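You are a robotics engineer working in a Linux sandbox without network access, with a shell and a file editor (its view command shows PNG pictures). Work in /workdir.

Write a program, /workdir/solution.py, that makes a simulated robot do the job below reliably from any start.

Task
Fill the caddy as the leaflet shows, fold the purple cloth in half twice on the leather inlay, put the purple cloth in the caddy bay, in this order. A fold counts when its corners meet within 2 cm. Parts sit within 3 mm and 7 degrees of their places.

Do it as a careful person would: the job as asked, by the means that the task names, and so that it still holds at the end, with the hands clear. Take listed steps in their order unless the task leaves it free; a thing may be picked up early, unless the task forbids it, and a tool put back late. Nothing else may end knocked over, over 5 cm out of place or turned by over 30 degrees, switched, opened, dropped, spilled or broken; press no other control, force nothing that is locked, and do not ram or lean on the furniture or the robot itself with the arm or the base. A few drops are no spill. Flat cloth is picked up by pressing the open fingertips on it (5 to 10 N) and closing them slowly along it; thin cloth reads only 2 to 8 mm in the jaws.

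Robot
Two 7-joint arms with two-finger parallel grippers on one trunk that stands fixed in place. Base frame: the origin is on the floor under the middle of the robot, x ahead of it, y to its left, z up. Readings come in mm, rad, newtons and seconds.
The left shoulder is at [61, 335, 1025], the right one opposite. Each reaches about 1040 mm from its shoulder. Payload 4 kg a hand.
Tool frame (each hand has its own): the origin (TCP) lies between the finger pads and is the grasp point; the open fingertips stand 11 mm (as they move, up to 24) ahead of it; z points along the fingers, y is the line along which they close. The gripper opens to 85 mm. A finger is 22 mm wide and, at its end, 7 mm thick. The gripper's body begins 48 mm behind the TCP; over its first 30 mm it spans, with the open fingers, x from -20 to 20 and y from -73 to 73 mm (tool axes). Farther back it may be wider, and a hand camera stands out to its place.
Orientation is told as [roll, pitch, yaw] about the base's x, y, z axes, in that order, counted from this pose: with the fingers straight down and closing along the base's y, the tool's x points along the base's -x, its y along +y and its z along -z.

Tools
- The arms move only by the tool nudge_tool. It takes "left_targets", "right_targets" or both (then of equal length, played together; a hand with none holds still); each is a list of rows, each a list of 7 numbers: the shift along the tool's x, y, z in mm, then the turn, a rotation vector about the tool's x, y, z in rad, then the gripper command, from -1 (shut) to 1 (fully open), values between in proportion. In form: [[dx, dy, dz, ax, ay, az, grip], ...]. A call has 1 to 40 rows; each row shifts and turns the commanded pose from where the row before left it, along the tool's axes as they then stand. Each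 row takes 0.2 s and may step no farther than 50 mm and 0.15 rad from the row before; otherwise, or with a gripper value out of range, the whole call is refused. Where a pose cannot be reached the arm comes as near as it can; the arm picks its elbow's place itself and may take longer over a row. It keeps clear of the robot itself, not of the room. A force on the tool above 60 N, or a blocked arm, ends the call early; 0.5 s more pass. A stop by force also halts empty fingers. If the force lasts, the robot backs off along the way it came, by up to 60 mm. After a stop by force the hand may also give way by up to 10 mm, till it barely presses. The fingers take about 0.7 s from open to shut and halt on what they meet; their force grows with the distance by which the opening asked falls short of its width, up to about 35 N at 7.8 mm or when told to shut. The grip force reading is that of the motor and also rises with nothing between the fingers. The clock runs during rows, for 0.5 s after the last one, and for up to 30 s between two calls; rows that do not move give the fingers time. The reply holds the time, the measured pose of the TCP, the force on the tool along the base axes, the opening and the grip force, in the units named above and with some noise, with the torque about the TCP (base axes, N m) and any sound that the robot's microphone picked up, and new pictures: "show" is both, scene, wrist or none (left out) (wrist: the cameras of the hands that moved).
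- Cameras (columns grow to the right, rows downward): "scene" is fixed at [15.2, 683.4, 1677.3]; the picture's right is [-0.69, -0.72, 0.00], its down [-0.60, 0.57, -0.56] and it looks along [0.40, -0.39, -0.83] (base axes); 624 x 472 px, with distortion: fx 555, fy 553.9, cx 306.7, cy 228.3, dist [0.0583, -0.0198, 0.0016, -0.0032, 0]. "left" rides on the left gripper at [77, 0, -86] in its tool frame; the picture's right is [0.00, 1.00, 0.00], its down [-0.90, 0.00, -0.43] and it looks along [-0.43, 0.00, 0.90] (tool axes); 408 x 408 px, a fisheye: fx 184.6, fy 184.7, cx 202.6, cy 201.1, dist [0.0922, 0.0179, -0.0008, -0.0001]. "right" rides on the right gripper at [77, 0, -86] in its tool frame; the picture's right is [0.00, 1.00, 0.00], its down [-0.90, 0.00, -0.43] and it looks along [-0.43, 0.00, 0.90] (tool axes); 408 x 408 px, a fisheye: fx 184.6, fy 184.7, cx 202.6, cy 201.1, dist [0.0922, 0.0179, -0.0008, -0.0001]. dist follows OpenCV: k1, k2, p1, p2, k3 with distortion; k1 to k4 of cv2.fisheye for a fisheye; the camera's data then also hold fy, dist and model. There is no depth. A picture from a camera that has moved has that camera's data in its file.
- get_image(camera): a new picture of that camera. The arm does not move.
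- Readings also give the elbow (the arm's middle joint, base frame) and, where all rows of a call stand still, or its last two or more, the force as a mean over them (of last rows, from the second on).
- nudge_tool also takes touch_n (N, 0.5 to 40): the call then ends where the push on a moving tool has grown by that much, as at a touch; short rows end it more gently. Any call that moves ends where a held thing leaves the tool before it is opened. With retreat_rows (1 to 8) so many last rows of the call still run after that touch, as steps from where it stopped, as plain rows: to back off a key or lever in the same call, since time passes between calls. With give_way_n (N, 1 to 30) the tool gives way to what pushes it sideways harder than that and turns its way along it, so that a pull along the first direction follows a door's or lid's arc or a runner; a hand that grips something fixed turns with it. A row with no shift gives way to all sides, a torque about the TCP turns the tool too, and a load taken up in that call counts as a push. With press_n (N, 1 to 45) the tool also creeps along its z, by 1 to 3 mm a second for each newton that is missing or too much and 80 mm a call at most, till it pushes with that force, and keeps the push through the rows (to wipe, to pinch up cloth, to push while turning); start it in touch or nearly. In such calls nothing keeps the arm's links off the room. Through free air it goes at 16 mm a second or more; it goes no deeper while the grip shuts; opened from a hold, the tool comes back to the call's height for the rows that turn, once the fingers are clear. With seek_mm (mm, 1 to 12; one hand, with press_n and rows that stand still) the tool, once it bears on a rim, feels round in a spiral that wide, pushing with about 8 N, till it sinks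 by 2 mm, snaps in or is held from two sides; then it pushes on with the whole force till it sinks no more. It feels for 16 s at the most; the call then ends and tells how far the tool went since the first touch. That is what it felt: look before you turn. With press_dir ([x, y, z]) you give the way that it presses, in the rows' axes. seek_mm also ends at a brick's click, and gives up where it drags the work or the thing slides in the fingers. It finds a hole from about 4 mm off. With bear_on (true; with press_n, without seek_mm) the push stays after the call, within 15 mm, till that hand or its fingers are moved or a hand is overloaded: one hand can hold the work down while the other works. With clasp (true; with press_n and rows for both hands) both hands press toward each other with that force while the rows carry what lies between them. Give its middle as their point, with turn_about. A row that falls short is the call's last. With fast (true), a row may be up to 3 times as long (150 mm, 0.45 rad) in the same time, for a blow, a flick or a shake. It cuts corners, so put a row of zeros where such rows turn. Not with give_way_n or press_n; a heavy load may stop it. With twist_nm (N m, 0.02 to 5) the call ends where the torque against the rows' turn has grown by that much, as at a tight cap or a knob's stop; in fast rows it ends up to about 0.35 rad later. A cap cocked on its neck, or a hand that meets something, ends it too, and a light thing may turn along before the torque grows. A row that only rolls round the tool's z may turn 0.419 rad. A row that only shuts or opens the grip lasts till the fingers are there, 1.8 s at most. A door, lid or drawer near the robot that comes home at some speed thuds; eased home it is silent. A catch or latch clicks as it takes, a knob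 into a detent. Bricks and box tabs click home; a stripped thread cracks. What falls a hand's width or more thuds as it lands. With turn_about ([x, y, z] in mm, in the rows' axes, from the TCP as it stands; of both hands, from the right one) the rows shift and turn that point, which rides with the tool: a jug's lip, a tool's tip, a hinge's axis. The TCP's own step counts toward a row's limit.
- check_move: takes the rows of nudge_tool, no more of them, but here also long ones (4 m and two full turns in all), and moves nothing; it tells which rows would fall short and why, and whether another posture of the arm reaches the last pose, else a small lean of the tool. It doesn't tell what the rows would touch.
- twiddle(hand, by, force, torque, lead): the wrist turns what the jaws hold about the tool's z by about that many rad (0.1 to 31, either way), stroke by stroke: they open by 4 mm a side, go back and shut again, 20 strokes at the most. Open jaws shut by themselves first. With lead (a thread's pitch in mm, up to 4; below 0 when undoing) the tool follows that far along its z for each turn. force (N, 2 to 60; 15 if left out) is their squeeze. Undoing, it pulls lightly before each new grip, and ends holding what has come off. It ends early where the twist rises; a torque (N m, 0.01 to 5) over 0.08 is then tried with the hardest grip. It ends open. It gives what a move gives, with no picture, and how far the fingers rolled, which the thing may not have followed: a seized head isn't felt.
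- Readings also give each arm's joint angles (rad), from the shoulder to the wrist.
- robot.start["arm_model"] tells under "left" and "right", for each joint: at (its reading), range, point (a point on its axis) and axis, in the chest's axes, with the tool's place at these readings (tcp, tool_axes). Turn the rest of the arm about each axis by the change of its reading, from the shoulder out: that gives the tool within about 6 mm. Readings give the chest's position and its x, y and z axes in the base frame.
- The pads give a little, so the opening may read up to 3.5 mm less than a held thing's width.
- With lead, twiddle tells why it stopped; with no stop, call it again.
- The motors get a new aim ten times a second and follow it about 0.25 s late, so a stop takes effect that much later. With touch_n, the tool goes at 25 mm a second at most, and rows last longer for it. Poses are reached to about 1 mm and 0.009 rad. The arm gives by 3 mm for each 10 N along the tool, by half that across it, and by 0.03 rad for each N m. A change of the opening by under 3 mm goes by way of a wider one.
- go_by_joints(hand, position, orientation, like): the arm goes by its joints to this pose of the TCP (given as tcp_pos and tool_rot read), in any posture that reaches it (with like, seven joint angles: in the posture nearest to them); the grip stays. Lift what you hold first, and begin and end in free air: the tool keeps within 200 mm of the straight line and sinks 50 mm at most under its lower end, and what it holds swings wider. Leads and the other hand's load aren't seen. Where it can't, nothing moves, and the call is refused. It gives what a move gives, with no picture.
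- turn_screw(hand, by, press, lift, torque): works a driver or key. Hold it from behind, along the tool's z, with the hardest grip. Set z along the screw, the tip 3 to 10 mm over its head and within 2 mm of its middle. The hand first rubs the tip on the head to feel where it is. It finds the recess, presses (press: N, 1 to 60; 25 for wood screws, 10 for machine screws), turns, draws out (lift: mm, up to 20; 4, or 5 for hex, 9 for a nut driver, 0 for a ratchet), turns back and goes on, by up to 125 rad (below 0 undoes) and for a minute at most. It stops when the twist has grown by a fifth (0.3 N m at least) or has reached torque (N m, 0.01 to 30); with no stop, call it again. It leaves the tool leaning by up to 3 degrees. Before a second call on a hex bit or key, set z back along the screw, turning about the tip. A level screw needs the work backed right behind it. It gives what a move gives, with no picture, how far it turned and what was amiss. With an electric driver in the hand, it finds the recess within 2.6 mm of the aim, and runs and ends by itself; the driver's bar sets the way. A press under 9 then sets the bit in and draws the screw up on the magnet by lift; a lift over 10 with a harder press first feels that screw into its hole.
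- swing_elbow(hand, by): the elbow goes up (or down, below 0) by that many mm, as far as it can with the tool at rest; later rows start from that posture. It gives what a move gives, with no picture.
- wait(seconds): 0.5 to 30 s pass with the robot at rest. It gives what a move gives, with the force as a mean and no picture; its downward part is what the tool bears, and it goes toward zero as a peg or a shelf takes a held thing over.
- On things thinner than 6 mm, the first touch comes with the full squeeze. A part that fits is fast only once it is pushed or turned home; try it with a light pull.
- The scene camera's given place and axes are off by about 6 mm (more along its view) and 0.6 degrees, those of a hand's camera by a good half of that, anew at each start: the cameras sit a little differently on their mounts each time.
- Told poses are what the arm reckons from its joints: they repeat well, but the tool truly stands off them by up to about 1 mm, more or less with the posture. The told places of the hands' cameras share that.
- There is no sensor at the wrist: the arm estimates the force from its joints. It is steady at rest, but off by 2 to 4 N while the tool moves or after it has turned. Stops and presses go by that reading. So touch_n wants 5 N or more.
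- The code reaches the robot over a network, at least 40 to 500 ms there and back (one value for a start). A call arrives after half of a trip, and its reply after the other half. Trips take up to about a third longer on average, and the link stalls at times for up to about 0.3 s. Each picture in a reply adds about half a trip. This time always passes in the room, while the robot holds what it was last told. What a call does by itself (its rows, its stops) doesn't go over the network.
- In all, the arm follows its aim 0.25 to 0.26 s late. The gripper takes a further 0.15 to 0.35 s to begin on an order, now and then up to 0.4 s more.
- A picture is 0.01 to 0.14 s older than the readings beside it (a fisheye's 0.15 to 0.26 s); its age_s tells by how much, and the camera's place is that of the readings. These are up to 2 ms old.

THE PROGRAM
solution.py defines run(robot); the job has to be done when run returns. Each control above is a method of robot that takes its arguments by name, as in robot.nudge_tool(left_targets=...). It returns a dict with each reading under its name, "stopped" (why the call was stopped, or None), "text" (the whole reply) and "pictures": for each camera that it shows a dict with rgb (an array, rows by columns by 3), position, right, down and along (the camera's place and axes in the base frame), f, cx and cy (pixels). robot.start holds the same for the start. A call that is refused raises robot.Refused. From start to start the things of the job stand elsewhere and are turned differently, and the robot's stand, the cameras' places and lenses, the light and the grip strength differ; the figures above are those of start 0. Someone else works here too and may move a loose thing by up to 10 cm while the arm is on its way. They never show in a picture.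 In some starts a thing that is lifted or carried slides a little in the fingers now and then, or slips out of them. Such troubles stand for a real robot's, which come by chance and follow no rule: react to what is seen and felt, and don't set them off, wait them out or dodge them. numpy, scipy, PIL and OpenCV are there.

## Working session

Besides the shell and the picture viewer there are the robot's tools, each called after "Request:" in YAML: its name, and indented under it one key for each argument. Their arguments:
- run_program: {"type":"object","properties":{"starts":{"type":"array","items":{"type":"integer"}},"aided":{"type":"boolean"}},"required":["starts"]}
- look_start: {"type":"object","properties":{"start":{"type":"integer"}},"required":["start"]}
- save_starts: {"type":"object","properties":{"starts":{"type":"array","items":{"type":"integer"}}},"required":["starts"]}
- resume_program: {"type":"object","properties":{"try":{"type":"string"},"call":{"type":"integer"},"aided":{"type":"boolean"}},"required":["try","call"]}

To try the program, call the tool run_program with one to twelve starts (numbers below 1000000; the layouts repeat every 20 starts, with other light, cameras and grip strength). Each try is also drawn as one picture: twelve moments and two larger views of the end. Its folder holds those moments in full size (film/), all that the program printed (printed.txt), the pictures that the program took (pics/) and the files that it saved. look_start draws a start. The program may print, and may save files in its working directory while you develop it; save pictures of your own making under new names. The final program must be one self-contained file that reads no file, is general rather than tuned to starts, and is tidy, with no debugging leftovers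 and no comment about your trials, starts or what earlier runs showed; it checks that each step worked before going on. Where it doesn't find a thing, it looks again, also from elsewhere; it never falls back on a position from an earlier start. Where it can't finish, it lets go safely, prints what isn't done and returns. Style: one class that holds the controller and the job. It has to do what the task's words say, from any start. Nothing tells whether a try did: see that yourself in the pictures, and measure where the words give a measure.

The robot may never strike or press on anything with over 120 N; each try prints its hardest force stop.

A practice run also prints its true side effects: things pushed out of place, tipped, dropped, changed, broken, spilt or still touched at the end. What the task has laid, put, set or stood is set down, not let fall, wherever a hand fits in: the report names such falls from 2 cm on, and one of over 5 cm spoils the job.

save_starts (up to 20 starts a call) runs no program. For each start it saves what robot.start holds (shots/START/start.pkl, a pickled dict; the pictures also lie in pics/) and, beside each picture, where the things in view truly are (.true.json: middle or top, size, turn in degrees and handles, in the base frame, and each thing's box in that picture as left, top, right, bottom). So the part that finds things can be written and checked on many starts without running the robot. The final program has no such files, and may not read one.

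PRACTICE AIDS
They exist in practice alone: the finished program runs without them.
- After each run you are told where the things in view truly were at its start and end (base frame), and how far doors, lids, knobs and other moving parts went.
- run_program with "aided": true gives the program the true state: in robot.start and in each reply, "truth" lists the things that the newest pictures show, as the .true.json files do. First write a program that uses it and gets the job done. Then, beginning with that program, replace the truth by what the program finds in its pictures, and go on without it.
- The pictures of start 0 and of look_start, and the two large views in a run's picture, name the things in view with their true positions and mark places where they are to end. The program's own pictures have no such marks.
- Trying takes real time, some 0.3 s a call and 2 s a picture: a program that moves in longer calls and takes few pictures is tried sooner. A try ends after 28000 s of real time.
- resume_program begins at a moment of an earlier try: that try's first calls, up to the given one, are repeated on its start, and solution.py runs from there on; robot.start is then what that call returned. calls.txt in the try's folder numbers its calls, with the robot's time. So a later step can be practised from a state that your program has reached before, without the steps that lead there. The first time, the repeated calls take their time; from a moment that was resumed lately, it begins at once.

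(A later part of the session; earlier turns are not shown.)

View /workdir/v/a.png

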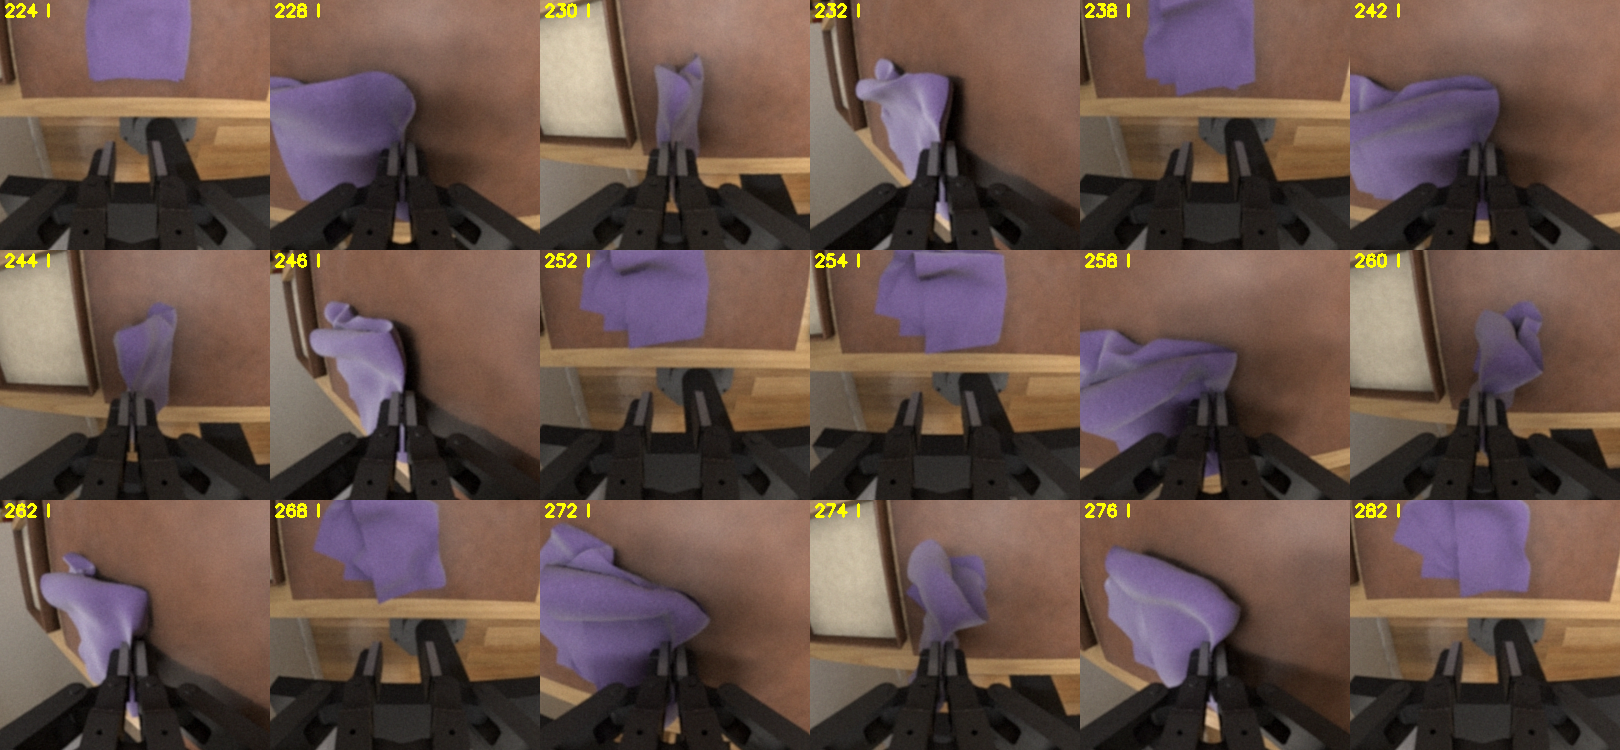

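```bash
cd /workdir && ls && cat mk.sh && wc -l src/*.py && cat src/a_head.py && cat src/f_cloth.py
```

```text
dev
mk.sh
pics
runs
shots
solution.py
src
src_040
start0
v
#!/bin/bash
# mk.sh [devmain [run call]...]
cd /workdir; if [ -n "$1" ]; then cat src/[a-z]_*.py dev/wrap.py dev/$1.py > solution.py; else cat src/[a-z]_*.py > solution.py; fi
if [ -n "$2" ]; then shift; python - "$@" >> solution.py <<'P'
import sys,pickle,base64,os
a=sys.argv[1:]; S=[]
for r,n in zip(a[::2],a[1::2]):
    S.append((base64.b64encode(pickle.load(open('runs/'+r+'/snap.pkl','rb'))[int(n)]),int(n)))
print('\nSTATE=%r'%S)
P
fi
python -c "import ast;ast.parse(open('solution.py').read())"; python -m pyflakes solution.py 2>/dev/null | head
   89 src/a_head.py
  111 src/b_geom.py
  225 src/c_view.py
  111 src/c_wparts.py
   48 src/c_xcloth.py
  145 src/d_ctl.py
  283 src/e_parts.py
  226 src/f_cloth.py
 1238 total
"""Fills the silver care caddy, folds the cloth twice and puts it in the caddy's bay.

Lengths are in mm and angles in degrees. A pose is [x, y, z, heading, tilt, roll]: the TCP, the way
that the hand camera stands out, how far the camera is raised, and the roll about the heading.
"""
from collections import namedtuple
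from functools import cached_property
from itertools import product
from types import SimpleNamespace

import cv2
import numpy as np
from scipy.optimize import least_squares, minimize
from scipy.spatial.transform import Rotation

HANDS = ('left', 'right')
UP = np.array([0.0, 0.0, 1.0])
CORNERS = np.array([(-1.0, -1, 0), (1, -1, 0), (1, 1, 0), (-1, 1, 0)])

# Robot
UPPER_ARM, FOREARM, HAND_LENGTH, FULL_OPENING = 421.0, 314.0, 309.5, 85.0
EASY_JOINTS = [-0.3, 0.5, -0.6, 1.6, 0.3, 1.15, -0.5]
HOME = {'left': np.array([430.0, 330, 1060, 0, 10, 0]), 'right': np.array([400.0, -520, 1060, 0, 10, 0])}
FINGERS_DOWN = np.diag([1.0, -1.0, -1.0])
CAMERA_PLACE = np.array([77.0, 0.0, -87.0])
CAMERA_TURN = Rotation.from_euler('xyz', [-25.47, 0, 90], degrees=True).as_matrix()

# Things of the job
TABLE_Z, CLEAR_Z = 740.0, 870.0  # with its TCP at CLEAR_Z a hand passes over every part
WORK_MIDDLE, WORK_HALF = np.array([520.0, 150.0, TABLE_Z]), np.array([340.0, 560.0])
INLAY_SIDE, CLOTH_SIDE = 370.0, 250.0
SIDE_ROOM = 480.0  # the left wrist goes no farther than this to the left of the inlay's middle
LEAFLET_WIDTH, LEAFLET_HEIGHT, LEAFLET_LEAN = 420.0, 265.0, 135.0
CADDY_SIZE, CADDY_HEIGHT, HOLE_DEPTH = np.array([312.0, 194.0]), 27.5, 23.0
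BAY_MIDDLE, BAY_SIZE = np.array([-56.5, 0.0]), np.array([182.0, 187.0])

# Each colour ranges from a pale tone to a deep one: redness, blueness and lightness, as in View.tone_of.
# Glossy black takes its hue from what it mirrors.
COLOURS = {
    'white': ((0.0, 0.0, 0.5), (0.1, -0.12, -0.3)), 'black': ((0.05, -0.08, -0.7), (0.1, -0.16, -1.7)),
    'green': ((-0.17, -0.32, -0.4), (-0.45, -0.58, -1.3)), 'blue': ((-0.12, 0.24, -0.4), (-0.3, 0.48, -1.2)),
    'ochre': ((0.25, -0.58, -0.35), (0.3, -1.15, -0.95)), 'yellow': ((0.1, -0.44, 0.25), (0.24, -0.68, -0.55)),
    'brown': ((0.24, -0.3, -0.3), (0.3, -0.45, -1.3)), 'orange': ((0.45, -0.38, -0.4), (0.68, -0.95, -1.0)),
    'red': ((0.56, -0.14, -0.7), (1.05, -0.45, -1.35)), 'glossy': ((0.2, -0.1, -1.25), (0.2, -0.1, -1.7)),
    'brass': ((0.42, -0.4, -0.4), (0.25, -0.9, -0.6))}
TONE_SPREADS = np.array([(0.2, 0.3, 0.2) if name == 'glossy' else (0.08, 0.1, 0.25) for name in COLOURS], np.float32)
ROOM_HUE = np.array([0.2, -0.25])  # redness and blueness of the whole workplace, without a colour cast
CLOTH_GLOW = (0.05, 0.38, 0.0)  # what the cloth adds to the tone of a side that is lit from it

# A part is a stack of cylinders (from, to, radius, colour); its hole is (x, y, radius) on the caddy.
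# The parts are listed as the leaflet has them: first the three large ones, then the four small ones.
Part = namedtuple('Part', 'name width height grip_at hole bands')
PARTS = (
    Part('silver dip jar', 48, 50, 46, (123.8, 59.5, 24.2), ((0, 37, 23.7, 'white'), (37, 48.5, 23.7, 'blue'))),
    Part('rinse bottle', 32, 74, 52, (125.8, -61.5, 16.3),
         ((0, 58, 15.7, 'green'), (58, 60, 13.7, 'green'), (60, 74, 8.75, 'black'))),
    Part('polish bottle', 38, 80, 58, (125.8, -3.0, 19.3),
         ((0, 64, 18.5, 'blue'), (64, 66.5, 14.8, 'blue'), (66.5, 79, 11.75, 'white'))),
    Part('rouge stick', 27, 58, 50, (66.1, 65.4, 13.85), ((0, 41, 13, 'red'), (41, 57, 13.1, 'yellow'))),
    Part('wax stick', 19, 60, 50, (66.1, -26.8, 9.9), ((0, 46, 9.2, 'orange'), (46, 59, 9.1, 'black'))),
    Part('swab tube', 23, 64, 52, (66.1, 17.8, 11.85), ((0, 51, 11.1, 'ochre'), (51, 63, 11.1, 'white'))),
    Part('dusting brush', 19, 72, 60, (66.1, -68.5, 7.8),
         ((0, 38, 6.75, 'glossy'), (38, 51, 7.6, 'brass'), (51, 58, 7.6, 'brown'), (58, 69.5, 8.6, 'brown'))),
)
LABEL_DEPTH = 22.0  # a label may cover so much of the upper end of a part's body

# In a fold both hands pinch the cloth on its middle line, lift it until it hangs double and lay it down along
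# a path of (ahead, up, roll). The roll lets the layers leave the fingers with little bend, so that they end level.
# start: where both arms lay it easily, and what is ahead; the left hand is on the left of that way.
# cameras: 1 for outward. insets and openings: at the left and the right hand's pinch.
# size: of the folded cloth, along the way and across it.
Fold = namedtuple('Fold', 'start cameras insets openings size path')
FOLDS = (
    Fold((340, 200, 0), -1, (9, 9), (44, 44), (CLOTH_SIDE / 2, CLOTH_SIDE),
         ((0, 125, 0), (0, 122, 0), (10, 115, 0), (60, 92, 0), (100, 65, 0), (135, 32, 0), (160, 12, 0), (170, 5, 0))),
    Fold((445, 290, -95), 1, (18, 11), (52, 52), (CLOTH_SIDE / 2, CLOTH_SIDE / 2),
         ((0, 135, 15), (0, 122, 15), (20, 108, 20), (70, 90, 35), (115, 63, 50), (145, 32, 50), (170, 13, 50),
          (185, 5, 50))),
)
CARRY_GRIPS = ((10, 7), (10, 0), (10, -7), (10, 3), (10, -3), (10, 10))
Grip = namedtuple('Grip', 'across camera lean')  # a hand's place on the middle line, and how it stands there
Sighting = namedtuple('Sighting', 'foot axis score contrast')
Outline = namedtuple('Outline', 'corners border area')  # the cloth from above; its corners go anticlockwise
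# How the left hand holds a part when that is upright: its tilt, and its TCP from the part's foot.
Hold = namedtuple('Hold', 'part tilt ahead up')


class Trouble(Exception):
    """A step did not work out."""

    # ------------------------------------------------------------ folding the cloth

    def look_at_cloth(self, near=None, z=TABLE_Z + 3):
        """Measures the cloth from straight above; without a guess of its place, from high over the inlay first."""
        for _ in range(4):
            middle, height = (self.inlay[:3], 1000) if near is None else (near[:3], 900)
            self.cloth = find_cloth(self.look(camera_over(middle, height, [0, 0, 0])), middle, z)
            near = self.cloth and self.cloth.corners.mean(0)
            if self.cloth and height == 900 and norm((near - middle)[:2]) < 25:
                return self.cloth
        raise Trouble('the cloth is not in sight')

    def grip_poses(self, hand, grip, spots, opening=0.0):
        """A hand's poses while the middle of the pinched line is at the spots [x, y, z, way, roll]."""
        spots = np.atleast_2d(spots)
        points = spots[:, :3] + grip.across * toward(spots[:, 3] + 90)
        outward = grip.camera * np.sign(grip.across)
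        headings = spots[:, 3] + 90 * outward
        headings += self.facing(hand, points[0], headings[0]) - headings[0]
        return tips_at(points, np.c_[headings, 0 * headings - grip.lean * grip.camera, spots[:, 4] * outward], opening)

    def grip_paths(self, grips, spots):
        return {hand: self.grip_poses(hand, grip, spots) for hand, grip in grips.items()}

    def lay_spots(self, fold, half, change=(0, 0, 0)):
        """The spots of a fold's path, as near to its start as they can be with all of the cloth on the inlay."""
        path = np.array(fold.path, float)
        start = np.insert(np.add(fold.start, change), 2, TABLE_Z + 1).astype(float)
        covered = placed(start, list(product(path[-1, 0] * np.array([0.2, 1.1]), (-half - 20, half + 20), [0])))
        covered = (covered - self.inlay[:3]) @ yawed(self.inlay[3])
        over = np.clip(covered, 5 - INLAY_SIDE / 2, INLAY_SIDE / 2 - 5) - covered
        start[:2] += (yawed(self.inlay[3]) @ (over.max(0) + over.min(0)))[:2]
        return np.c_[placed(start, path[:, [0, 0, 1]] * [1, 0, 1]), np.full(len(path), start[3]), path[:, 2]]

    def lift_spots(self, pick, lay):
        """The spots from the pinch straight up and over to the start of the path."""
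        return np.vstack([pick + [0, 0, 12, 0, 0], np.linspace(np.r_[pick[:2], lay[0, 2], pick[3:]], lay[0], 4)])

    def pinched_line(self, fold, points):
        """The spot halfway between the hands' points, and how far from it they are."""
        line = (points['left'] - points['right'])[:2]
        way = fold.start[2] + wrap(azimuth(line) - 90 - fold.start[2])
        return np.r_[(points['left'] + points['right'])[:2] / 2, TABLE_Z + 4, way, 0], norm(line) / 2

    def plan_pinch(self, fold):
        """The spot where the cloth is pinched, and each hand's grip, leaning outward no more than its reach asks."""
        pick, half = self.pinched_line(fold, pinch_points(self.cloth, fold))
        spots, grips = self.lift_spots(pick, self.lay_spots(fold, half)), {}
        for hand, side in zip(HANDS, (1, -1)):
            for lean in range(10, 36, 5):
                grips[hand] = Grip(side * half, fold.cameras, lean)
                if norm(wrist_of(self.grip_poses(hand, grips[hand], spots)) - self.shoulder[hand]).max() < 690:
                    break
        return pick, grips

    def plan_lay(self, fold, pick, grips):
        """A path for the fold that both arms can follow from where they are."""
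        obstacles = self.obstacles(None)
        for change in sorted(product((0, -30, 30, 60), (0, -30, 30, -60), (0, -8, 8, -16)), key=lambda c: norm(np.multiply(c, [1, 1, 3]))):
            lay = self.lay_spots(fold, abs(grips['left'].across), change)
            paths = self.grip_paths(grips, np.vstack([pick, self.lift_spots(pick, lay)[1:], lay[1:]]))
            if min(hand_clearance(path, 24, obstacles).min() for path in paths.values()) > 5 and self.in_reach(paths):
                return lay
        raise Trouble('the arms cannot lay the cloth down together')

    def rub(self, openings, force):
        """Presses the fingertips on the cloth and slides them slowly to these openings."""
        for _ in range(3):
            count = max(1, int(min(abs(self.opening[hand] - last) for hand, last in openings.items()) / 3.7))
            shares = np.r_[np.zeros(5), np.linspace(0, 1, count + 1)]
            paths = {hand: [np.r_[self.aim[hand], self.opening[hand] * (1 - share) + last * share] for share in shares]
                     for hand, last in openings.items()}
            if self.move(paths, rest=3, press_n=force):
                return
            self.opening.update({hand: self.width(hand) for hand in openings})

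    def leave(self, goals, step=20):
        """Takes open hands off the cloth, also where a call ends early because the cloth has left the fingers."""
        return any(self.move({hand: [goal] for hand, goal in goals.items()}, step=step) for _ in range(3))

    def lift_hands(self, hands, by):
        self.leave({hand: raised(self.aim[hand], by) for hand in hands})

    def withdraw(self):
        """Takes both hands up and apart, and the right one out of the way."""
        apart = 60 * unit((self.aim['left'] - self.aim['right'])[:3] * [1, 1, 0])
        self.move({hand: [np.r_[self.aim[hand][:2] + side * apart[:2], CLEAR_Z + 30, self.aim[hand][3:5], 0]]
                   for hand, side in zip(HANDS, (1, -1))})
        pose = self.aim['right']
        self.go('right', np.r_[min(pose[0], 400), self.inlay[1] - 330, pose[2] + 40, pose[3:]])
        self.ease_arm('right', HOME['right'])

    def hover(self, fold, pick, grips):
        """Brings the hands, one after the other, to a little above their pinches."""
        for (hand, grip), opening in zip(grips.items(), fold.openings):
            above = self.grip_poses(hand, grip._replace(across=grip.across + 30 * np.sign(grip.across)), pick)[0]
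            if hand == 'right':
                self.travel(hand, np.r_[min(above[0], 400), self.inlay[1] - 330, CLEAR_Z + 70, above[3:]])
            self.travel(hand, np.r_[above[:2], CLEAR_Z, above[3:], opening])
        if not self.move(self.grip_paths(grips, pick + [0, 0, 45, 0, 0])):
            raise Trouble('the hands do not get to the cloth')

    def has_cloth(self, hands, least=1.0, most=8.0):
        return all(least <= self.width(hand) < most for hand in hands)

    def pinch(self, fold, pick, grips):
        """Pinches the cloth with both hands; tells whether it sits flat in both."""
        openings = dict(zip(HANDS, fold.openings))
        goals = {hand: self.grip_poses(hand, grips[hand], pick, openings[hand])[0] for hand in HANDS}
        self.move({hand: [goal] for hand, goal in goals.items()}, step=15, rest=1)
        self.settle(goals)
        self.rub(dict.fromkeys(HANDS, 0), 9)
        if self.has_cloth(HANDS):
            return True
        self.rub({hand: opening + 10 for hand, opening in openings.items()}, 4)
        self.lift_hands(HANDS, 50)
        return False

    def lay(self, fold, grips, lay):
        """Lifts the pinched cloth, lays it down double and lets go."""
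        tips = {hand: self.pose(hand)[:3] + tip_length(0) * tool_axes(self.pose(hand))[:, 2] for hand in HANDS}
        pick, half = self.pinched_line(fold, tips)
        grips = {hand: grip._replace(across=np.sign(grip.across) * (half - 0.5)) for hand, grip in grips.items()}
        for spots, rest in ((self.lift_spots(pick, lay), 2), (lay[1:], 0)):
            if not self.move(self.grip_paths(grips, spots), step=15, rest=rest) or not self.has_cloth(HANDS, 0.3):
                raise Trouble('the cloth was not laid down')
        self.set_jaws(HANDS, 24)
        slant = np.sin(np.radians(lay[-1, 4])) * toward(lay[-1, 3])
        for ahead, up in ((32, 25), (52, 70)):
            spot = lay[-1] + [*(ahead * slant + up * UP), 0, -up * lay[-1, 4] / 250]
            self.leave({hand: poses[0] for hand, poses in self.grip_paths(grips, spot).items()}, step=12)

    def check_size(self, size, way):
        if abs(cloth_size(self.cloth, cloth_axis(self.cloth, way)) - size).max() > 30:
            raise Trouble('the cloth does not lie folded in half')

    def fold_cloth(self, fold):
        for _ in range(5):
            pick, grips = self.plan_pinch(fold)
            self.hover(fold, pick, grips)
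            lay = self.plan_lay(fold, pick, grips)
            if not has_moved(self.cloth, self.look()) and self.pinch(fold, pick, grips):
                break
            self.withdraw()
            self.look_at_cloth(pick)
        else:
            raise Trouble('the fingers do not get hold of the cloth')
        self.lay(fold, grips, lay)
        self.withdraw()
        self.look_at_cloth(0.75 * lay[-1] + 0.25 * lay[0])
        self.check_size(fold.size, lay[-1, 3])

    # ------------------------------------------------------------ the cloth into the bay

    def lies_in_bay(self):
        return (abs(((self.cloth.border - self.caddy[:3]) @ yawed(self.caddy[3]))[:, :2] - BAY_MIDDLE) < BAY_SIZE / 2).all()

    def pinch_middle(self, ahead, aside, opening=80, force=9):
        """Pinches the folded cloth near its middle; tells whether the jaws have shut on all of its layers."""
        way = cloth_axis(self.cloth, FOLDS[-1].start[2])
        point = placed(np.r_[self.cloth.corners.mean(0)[:2], TABLE_Z + 8, way], [ahead, aside, 0])
        goal = tips_at(point, [way, 0, 0], opening)
        self.travel('left', np.r_[raised(goal, 60), opening])
        if has_moved(self.cloth, self.look()):
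            return False
        self.go('left', goal, step=15, rest=1)
        self.settle({'left': goal})
        self.rub({'left': 0}, force)
        if self.has_cloth(['left'], most=7):
            return True
        self.spread_out()
        return False

    def spread_out(self):
        """Lets go of the cloth so that the opening fingers smooth the pinch out of it."""
        self.rub({'left': 80}, 5)
        self.lift_hands(['left'], 100)

    def carry_cloth(self, ahead, aside):
        heading = self.aim['left'][3]
        heading += wrap(self.caddy[3] - heading, 90)
        bay = placed(self.caddy, [*BAY_MIDDLE, -HOLE_DEPTH])
        goal = tips_at(placed(np.r_[bay, heading], [ahead, aside, 11]), [heading, 0, 0])
        self.lift_hands(['left'], 130)
        self.go('left', np.r_[goal[:2], self.aim['left'][2], goal[3:]], step=20, rest=2)
        self.go('left', goal, step=12)
        self.spread_out()

    def stow_cloth(self):
        self.find_holes(self.look(camera_over(placed(self.caddy, [20, 0, 0]), CLEAR_Z + 30, [0, 15, 0])))
        for ahead, aside in CARRY_GRIPS:
            if self.pinch_middle(ahead, aside):
                self.carry_cloth(ahead, aside)
            self.look_at_cloth(self.aim['left'], TABLE_Z + 6)
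            if self.lies_in_bay():
                return self.check_size(FOLDS[-1].size, 0)
        raise Trouble('the cloth is not in the bay')

    # ------------------------------------------------------------ the whole job

    def let_go(self):
        """Sets down what the hands still hold and takes them up."""
        holding = [hand for hand in HANDS if self.opening[hand] == 0]
        if holding:
            self.move({hand: [raised(self.aim[hand], TABLE_Z + 25 - self.aim[hand][2])] for hand in holding},
                      step=10, touch_n=6)
            self.set_jaws(holding, min(FULL_OPENING, 25 + max(map(self.width, holding))))
        self.move({hand: [raised(self.aim[hand], max(0, CLEAR_Z + 30 - self.aim[hand][2]))] for hand in HANDS}, step=25)

    def work(self):
        steps = [('find the inlay and the caddy', self.survey), ('fill the caddy', self.fill_caddy),
                 ('find the cloth', self.look_at_cloth), ('fold the cloth once', lambda: self.fold_cloth(FOLDS[0])),
                 ('fold it again', lambda: self.fold_cloth(FOLDS[1])), ('put it in the bay', self.stow_cloth)]
        try:
            while steps:
                steps[0][1]()
                del steps[0]
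            print('The caddy is filled and the folded cloth lies in its bay.')
        except (Trouble, self.robot.Refused) as trouble:
            print(f"Stopped: {trouble}. Not done: {'; '.join(name for name, _ in steps)}.")
        self.let_go()


def run(robot):
    CaddyJob(robot).work()
```

```bash
cd /workdir && cat src/d_ctl.py && cat dev/wrap.py && cat dev/m17.py
```

```text
class CaddyJob:
    """The controller of both arms and the job that they do."""

    def __init__(self, robot):
        self.robot = robot
        self.reply = robot.start
        chest, chest_axes = np.array(self.reply['chest position']), np.array(self.reply['chest axes'])
        self.shoulder, self.aim, self.opening = {}, {}, {}
        for hand in HANDS:
            model = robot.start['arm_model'][hand]
            self.shoulder[hand] = chest + np.array(model['point'][1]) @ chest_axes
            self.opening[hand] = FULL_OPENING
            spin = np.sign(np.dot(model['axis'][6], -np.array(model['tool_axes'][2])))
            heading = self.bearing(hand, self.reply[hand + '_tcp_pos'])
            heading += spin * np.degrees(self.reply[hand + '_joint angles'][6])
            self.aim[hand] = np.r_[0, 0, 0, heading, 0, 0]
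            self.aim[hand] = self.pose(hand)
        self.mount, self.cast = np.zeros(7), np.zeros(2)
        self.inlay = self.caddy = self.leaflet = self.leaflet_points = self.held = self.cloth = None
        self.waiting = list(PARTS)  # the parts that are not in the caddy yet
        self.seen = {}  # where they were last seen

    # ------------------------------------------------------------ controller

    def bearing(self, hand, point):
        return azimuth(np.asarray(point, float)[:3] - self.shoulder[hand])

    def facing(self, hand, point, heading):
        """The heading, counted so that turning to it keeps the last joint off its end."""
        bearing = self.bearing(hand, point)
        return bearing + wrap(heading - bearing)

    def pose(self, hand):
        axes = Rotation.from_euler('xyz', self.reply[hand + '_tool_rot']).as_matrix() @ yawed(180)
        heading, roll, dip = Rotation.from_matrix(axes).as_euler('ZXY', degrees=True)
        heading = self.aim[hand][3] + wrap(heading - self.aim[hand][3])
        return np.r_[self.reply[hand + '_tcp_pos'], heading, -dip, roll]

    def width(self, hand):
        return self.reply[hand + '_grip_width']

    def rows(self, paths, step, turn=0.14):
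        """The rows that lead the hands together through their poses (each with or without an opening)."""
        rows = {hand: [] for hand in paths}
        at = {hand: np.r_[self.aim[hand], self.opening[hand]] for hand in paths}
        for goals in zip(*paths.values()):
            goals = {hand: np.r_[goal, at[hand][6]][:7] for hand, goal in zip(paths, goals)}
            count = max(max(norm(goals[h][:3] - at[h][:3]) / step,
                            np.radians(abs(goals[h][3:6] - at[h][3:6]).sum()) / turn) for h in paths)
            for hand, goal in goals.items():
                poses = np.linspace(at[hand], goal, max(1, int(np.ceil(count))) + 1)
                axes = tool_axes(poses)
                shifts = np.einsum('ni,nij->nj', np.diff(poses[:, :3], axis=0), axes[:-1])
                turns = Rotation.from_matrix(axes[:-1].transpose(0, 2, 1) @ axes[1:]).as_rotvec()
                grip = float(np.clip(2 * goal[6] / FULL_OPENING - 1, -1, 1))
                rows[hand] += [[*map(float, s), *map(float, t), grip] for s, t in zip(shifts, turns)]
            at = goals
        return rows, at

    def move(self, paths, step=45.0, rest=0, **options):
        """Plays the paths; tells whether they were played to their end."""
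        rows, ends = self.rows(paths, step)
        for hand in paths:
            rows[hand] += [[0.0] * 6 + rows[hand][-1][6:]] * rest
        for first in range(0, len(rows[hand]), 40):
            targets = {hand + '_targets': rows[hand][first:first + 40] for hand in paths}
            self.reply = self.robot.nudge_tool(**targets, **options)
            whole = not self.reply['stopped'] and 'out of reach' not in self.reply['text']
            if not whole:
                break
        for hand, end in ends.items():
            self.aim[hand], self.opening[hand] = end[:6], end[6]
            error = self.pose(hand) - end[:6]
            settled = whole and 'press_n' not in options and norm(error[:3]) < 3
            self.aim[hand] = end[:6] + error * (0.5 if settled else 1.0)
        return whole

    def in_reach(self, paths):
        rows, _ = self.rows(paths, 150, 0.4)
        return 'short' not in self.robot.check_move(**{hand + '_targets': rows[hand] for hand in paths})['text']

    def go(self, hand, *poses, **options):
        """Leads a hand through free air."""
        if not self.move({hand: poses}, **options):
            raise Trouble(f"the {hand} hand did not get there: {self.reply['stopped'] or 'out of reach'}")

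    def feel(self, hand, pose, force=8):
        """Leads a hand gently toward a pose; tells whether it touched something on the way."""
        return not self.move({hand: [pose]}, step=10, touch_n=force)

    def settle(self, goals, within=0.4):
        """Trims the hands until they read their goals."""
        for _ in range(3):
            if all(norm(self.pose(hand)[:3] - goal[:3]) < within for hand, goal in goals.items()):
                break
            self.move({hand: [goal] for hand, goal in goals.items()}, rest=1)

    def set_jaws(self, hands, opening, rest=3, **options):
        return self.move({hand: [np.r_[self.aim[hand], opening]] for hand in hands}, rest=rest, **options)

    def awkwardness(self, hand, poses, opening, obstacles, room=20.0):
        """For each pose, a cost of the arm's strain and of a tight fit; 10 and more means that it won't do."""
        strain = np.maximum(arm_strain(self.shoulder[hand], poses),
                            1 + (wrist_of(poses)[:, 1] - self.inlay[1] - SIDE_ROOM) / 60)
        clearance = hand_clearance(poses, opening, obstacles)
        return strain + 2.5 * np.maximum(0, 1 - clearance / room) + 10 * (strain > 1) + 10 * (clearance < 1)

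    def lift_elbow(self, hand):
        """Swings an elbow that stands out sideways up again, to keep it off the walls."""
        sideways = unit(np.cross(UP, wrist_of(self.aim[hand]) - self.shoulder[hand]))
        if abs((self.reply[hand + '_elbow'] - self.shoulder[hand]) @ sideways) > 110:
            self.reply = self.robot.swing_elbow(hand=hand, by=250)

    def travel(self, hand, goal, step=45.0):
        """Leads a hand over the parts and round the leaflet to a pose."""
        start = self.aim[hand]
        first, last = (raised(pose, max(0, CLEAR_Z - 15 - pose[2])) for pose in (start, goal[:6]))
        middle = (first + last) / 2
        if self.leaflet is not None:
            def cost(back):
                via = middle - [back, 0, 0, 0, 0, 0]
                poses = np.vstack([np.linspace(first, via, 8), np.linspace(via, last, 8)])
                return self.awkwardness(hand, poses, FULL_OPENING, self.leaflet_points, 50).mean() + abs(back) / 900
            middle[0] -= min((0, 50, 100, 160, 220, -60, -120), key=cost)
        if first[2] > start[2] + 5:
            self.go(hand, first, step=step)
        self.lift_elbow(hand)
        self.go(hand, np.r_[middle, goal[6:]], last, goal[:6], step=step)

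    def ease_arm(self, hand, pose):
        """Takes a free hand to a pose in the open and gives its arm an easy posture."""
        self.travel(hand, pose)
        here = self.reply[hand + '_tcp_pos'], self.reply[hand + '_tool_rot']
        if abs(np.subtract(self.reply[hand + '_joint angles'], EASY_JOINTS))[[2, 4, 5]].max() > 0.6:
            self.reply = self.robot.go_by_joints(hand=hand, position=here[0], orientation=here[1], like=EASY_JOINTS)
            self.aim[hand] = self.pose(hand)

    def look(self, pose=None):
        """What the left hand's camera sees, from a pose or from where it is."""
        if pose is not None:
            self.travel('left', np.asarray(pose, float))
        self.move({'left': [self.aim['left']]}, show='wrist')
        return View(self.reply, self.mount, self.cast)

# ======== development wrapper
import pickle, traceback, inspect
np.set_printoptions(suppress=True, precision=1, linewidth=250)
NOTES=open('notes.txt','w'); LOG=[]; T={}; JOB=[None]; SNAP={}; STATE=None; N0=0
def freeze(j):
    d={k:v for k,v in j.__dict__.items() if k not in('robot','reply','leaflet_points')}
    d['seen']={PARTS.index(p):tuple(v) for p,v in j.seen.items()}; d['waiting']=[PARTS.index(p) for p in j.waiting]
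    d['held']=j.held and (PARTS.index(j.held.part),*j.held[1:])
    d['cloth']=j.cloth and tuple(j.cloth)
    return pickle.dumps(d)
def thaw(j,b):
    import base64
    d=pickle.loads(base64.b64decode(b)); d.pop('leaflet_points',None)
    d['seen']={PARTS[i]:Sighting(*v) for i,v in d.get('seen',{}).items()}; d['waiting']=[PARTS[i] for i in d.get('waiting',[])]
    d['held']=d.get('held') and Hold(PARTS[d['held'][0]],*d['held'][1:])
    d['cloth']=d.get('cloth') and Outline(*d['cloth'])
    j.__dict__.update(d)
    if j.leaflet is not None: j.leaflet_points=leaflet_points(j.leaflet)
    for h in HANDS: j.aim[h]=j.pose(h)
def say(*a): print(*a, file=NOTES, flush=True)
def tfoot(n): return np.array(T[n]['centre'][:2]+[T[n]['foot_top_z'][0]],float)
class Spy:
    def __init__(s,r): s.r=r; s.start=r.start; s.Refused=r.Refused; s.n=0; s.far=0; s.farn=0; s.was=set(); s.note(r.start,'start')
    def note(s,rep,name):
        j=JOB[0]; held=j.held.part.name if j and j.held else None
        for t in rep.get('truth',[]):
            o=T.get(t['name'])
            if o and 'centre' in t and t['name']!=held and t['name'] not in s.was and 'cloth' not in t['name'] and norm(np.array(t['centre'])-o['centre'])>3: say('   MOVED',s.n,rep['t'],t['name'],o['centre'],t['centre'],o.get('yaw'),t.get('yaw'),'tilt',t.get('tilt'),'tcp',rep['left_tcp_pos'])
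            T[t['name']]=t
            if t['name']!=held: s.was.discard(t['name'])
        if held: s.was.add(held)
        if rep.get('pictures') and name!='start':
            st=[f.function for f in inspect.stack()[2:7]]
            r={k:v for k,v in rep.items() if k!='truth'}; r['T']=dict(T); r['n']=s.n; r['held']=held
            LOG.append(('/'.join(x for x in st if x not in('look','f','<listcomp>','g'))[:40],r))
    def __getattr__(s,name):
        def f(**k):
            j=JOB[0]
            if j: SNAP[s.n]=freeze(j)
            s.n+=1
            rep=getattr(s.r,name)(**k)
            if name!='check_move':
                if (rep['stopped'] and 'touch_n' not in k) or ('out of reach' in rep['text'] and name!='swing_elbow'): say('   STOP',s.n,rep['t'],name,(rep['stopped'] or rep['text'][-300:])[:200],rep['left_tcp_pos'])
                if name=='go_by_joints': say('   joints',k['hand'],s.n,rep[k['hand']+'_joint angles'])
                for l in rep['text'].split('\n'):
                    if 'sound' in l or 'heard' in l: say('   SOUND',s.n,l[:150])
                s.note(rep,name)
                if j and j.inlay is not None and rep['left_elbow'][1]-j.inlay[1]>s.far: s.far=rep['left_elbow'][1]-j.inlay[1]; s.farn=s.n
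            return rep
        return f
def spy(name,after):
    old=getattr(CaddyJob,name)
    def g(self,*a,**k):
        try: out=old(self,*a,**k)
        except Trouble as e: say('   TROUBLE in',name,self.robot.n,e); raise
        try: after(self,out,*a,**k)
        except Exception as e: say('   (spy',name,repr(e),')')
        return out
    setattr(CaddyJob,name,g)
def _scan(j,o,**k): say('scan',j.robot.n,' '.join('%s %.2f%s e%.0f'%(p.name[:3],s.score,'L'*int(s.axis[2]<.5),norm((middle_of(p,s)-T[p.name]['centre'])[:2]) if p.name in T else -1) for p,s in j.seen.items()))
def _grasp(j,o,p):
    s=j.seen[p]; say(p.name[:6],j.robot.n,'t%.0f'%j.reply['t'],'score %.2f %.1f'%(s.score,s.contrast),'err',(middle_of(p,s)-T[p.name]['centre']) if p.name in T else '','pose',j.aim['left'][3:5],'hold',np.array(j.held[1:]),'w',j.width('left'),'q',np.array(j.reply['left_joint angles'])[[2,4,5,6]])
spy('scan',_scan); spy('grasp',_grasp)
spy('survey',lambda j,o:say('survey',j.robot.n,j.inlay,j.leaflet,j.caddy,np.round(j.mount*[1,1,1,10,10,10,100],1)))
spy('insert',lambda j,o:say('      in',o,j.robot.n,j.aim['left'][3:5],j.caddy))
spy('set_down',lambda j,o:say('      set down',j.robot.n,j.aim['left']))
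spy('find_holes',lambda j,o,v:say('   find_holes',j.robot.n,j.caddy))
def run(robot):
    j=JOB[0]=CaddyJob(Spy(robot))
    if STATE:
        import base64
        j.which=int(np.argmin([norm(pickle.loads(base64.b64decode(b))['aim']['left'][:3]-robot.start['left_tcp_pos']) for b,n in STATE])); w=j.which
        thaw(j,STATE[w][0]); j.robot.n=STATE[w][1]; j.which=w
    try: main(j)
    except Exception: say(traceback.format_exc()); print(traceback.format_exc()[-600:])
    say('end',j.robot.n,j.reply['t'],'elbow',j.robot.far,j.robot.farn)
    st={k:v for k,v in j.__dict__.items() if k not in('robot','reply','seen','waiting','held','cloth')}
    SNAP[j.robot.n]=freeze(j); pickle.dump(SNAP,open('snap.pkl','wb')); pickle.dump(st,open('state.pkl','wb')); pickle.dump(LOG,open('log.pkl','wb'))

def tcorners(): return np.array(T['purple cloth']['own_corners'])
def spread(C): return max(norm(a-b) for a in C for b in C)
def pairs(C): return np.array([norm(C[i]-C[k]) for i in range(4) for k in range(i)])
def ftips(j): return {h:(j.pose(h)[:3]+tip_length(0)*tool_axes(j.pose(h))[:,2]) for h in HANDS}
def cstate(j):
    C=tcorners(); o=j.cloth
    if norm(C[0]-C[3])>150 and norm(C[0]-C[1])>150: return 'flat %s'%C.mean(0)[:2]
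    if norm(C[0]-C[1])>150:
        D=C@yawed(azimuth(C[0]+C[3]-C[1]-C[2])-90); return 'strip top-bottom L %s R %s len %.0f at %s'%((D[3]-D[0]).round().astype(int),(D[2]-D[1]).round().astype(int),norm(C[3]-C[2]),C.mean(0)[:2].round())
    C=C[np.argsort([1,2,3,0])] if 0 else C[[3,0,1,2]]
    D=(C-C.mean(0))@yawed(cloth_axis(o,-95)); return 'SPREAD %.0f (c3 c0 c1 c2) along %s across %s z %s'%(spread(C),D[:,0].round().astype(int),D[:,1].round().astype(int),(C[:,2]-740).astype(int))
spy('look_at_cloth',lambda j,o,*a:say('cloth',j.robot.n,'size',cloth_size(o,cloth_axis(o,0)).round().astype(int),cstate(j)))
spy('plan_lay',lambda j,o,*a:say('  lay',j.robot.n,o[0,[0,1,3]],'lean',[g.lean for g in a[2].values()],'half %.0f'%a[2]['left'].across))
RUB0=CaddyJob.rub
def _rub(j,o,op,f):
    if f>6: say('  rub',j.robot.n,'w',[j.width(h) for h in op])
spy('rub',_rub)
def _pm(j,o,ahead,aside,*a,**k):
    way=cloth_axis(j.cloth,-95); B=(j.cloth.border-j.cloth.corners.mean(0))@yawed(way)-[ahead,aside,0]; y=B[abs(B[:,0])<12,1]
    say('  pinch_middle',o,ahead,aside,a,'edges %.1f %.1f'%(y[y>0].mean(),y[y<0].mean()))
spy('pinch_middle',_pm)
def peek(j,tag,m,way,hands=('left',)):
    j.move({h:[j.aim[h]] for h in hands},show='wrist'); C=tcorners()
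    say('  ',tag,'w',[j.width(h) for h in hands],((C-np.r_[m[:2],740])@yawed(way)).round().astype(int).tolist(),'spread %.0f'%spread(C))
def pk(j,tag,hands=HANDS):
    j.move({h:[j.aim[h]] for h in hands},show='wrist'); C=tcorners(); t=ftips(j)
    way=azimuth(t['left']-t['right'])-90; D=(C-t['right'])@yawed(way)
    say('  pk',tag,j.robot.n,'w',j.width('left'),j.width('right'),'along',D[:,0].round().astype(int),'across',D[:,1].round().astype(int),'z',(C[:,2]-740).astype(int))
DRAG,W,IN_L,IN_R,LEAN_L,LEAN_R,SH_L=10,50,16,17,10,5,4
def main(j):
    fold=FOLDS[1]._replace(openings=(W,W),insets=(0,0)); E=pinch_points(j.cloth,fold)
    u=unit((E['left']-E['right'])*[1,1,0]); e=np.cross(u,UP); way=azimuth(e); O=E['right']*[1,1,0]+[0,0,740]
    def show(tag):
        j.move({h:[j.aim[h]] for h in HANDS},show='wrist') if tag!='drag' else j.move({'left':[j.aim['left']]},show='wrist')
        C=tcorners()[[0,3,2,1]]; D=(C-ftips(j)['right']*[1,1,0]-[0,0,740])@yawed(azimuth(ftips(j)['left']-ftips(j)['right'])-90)
        say('  ',tag,j.robot.n,'w',j.width('left'),j.width('right'),'along',D[:,0].round().astype(int),'across',D[:,1].round().astype(int),'z',D[:,2].astype(int),'spread %.0f'%spread(C))
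    def pose(h,inset,z,lean,shift=0):
        sd=1 if h=='left' else -1; p=E[h]*[1,1,0]+[0,0,740+z]-sd*inset*u+shift*e
        return j.grip_poses(h,Grip(sd*1e-6,1,lean),np.r_[p,way,0],W)[0]
    pick,grips=j.plan_pinch(fold._replace(insets=(IN_L,IN_R))); j.hover(fold,pick,grips); lay=j.plan_lay(fold,pick,grips); show('start')
    if DRAG:
        G={'left':pose('left',38,14,10),'right':pose('right',13.5,3,15)}
        j.move({h:[g] for h,g in G.items()},step=15,rest=1); j.settle(G)
        j.move({'right':[j.aim['right']]*6},press_n=10,bear_on=True)
        j.move({'left':[pose('left',38,4,10)]},step=10); a=j.aim['left']
        j.move({'left':[a]*5+[a+np.r_[u*d,0,0,0] for d in np.linspace(0,DRAG,5)]},rest=2,press_n=6); say('tips',[((t-O)@yawed(way)).round(1) for t in ftips(j).values()])
        j.lift_hands(['left'],18); j.lift_hands(['right'],8); show('shifted')
    G={'left':pose('left',IN_L-DRAG/2,14,LEAN_L,SH_L),'right':pose('right',IN_R,4,LEAN_R)}
    j.move({h:[g] for h,g in G.items()},step=15,rest=1); j.settle(G)
    j.move({h:[j.aim[h]]*4 for h in HANDS},press_n=9); j.rub(dict.fromkeys(HANDS,0),9); show('pinch')
    pick,half=j.pinched_line(fold,ftips(j))
    G={'left':Grip(half-0.5,1,LEAN_L),'right':Grip(0.5-half,1,max(LEAN_R,10))}; lay[:-1,2]-=(W-50)/2*(lay[:-1,2]-745)/110
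    j.move(j.grip_paths(G,j.lift_spots(pick,lay)),step=15,rest=2); show('hang')
    j.move(j.grip_paths(G,lay[1:]),step=15); show('laid')
    j.set_jaws(HANDS,24)
    slant = np.sin(np.radians(lay[-1, 4])) * toward(lay[-1, 3])
    for ahead, up in ((32, 25), (52, 70)):
        spot = lay[-1] + [*(ahead * slant + up * UP), 0, -up * lay[-1, 4] / 250]
        j.leave({hand: poses[0] for hand, poses in j.grip_paths(G, spot).items()}, step=12)
    j.withdraw(); j.look_at_cloth(0.75 * lay[-1] + 0.25 * lay[0])
```

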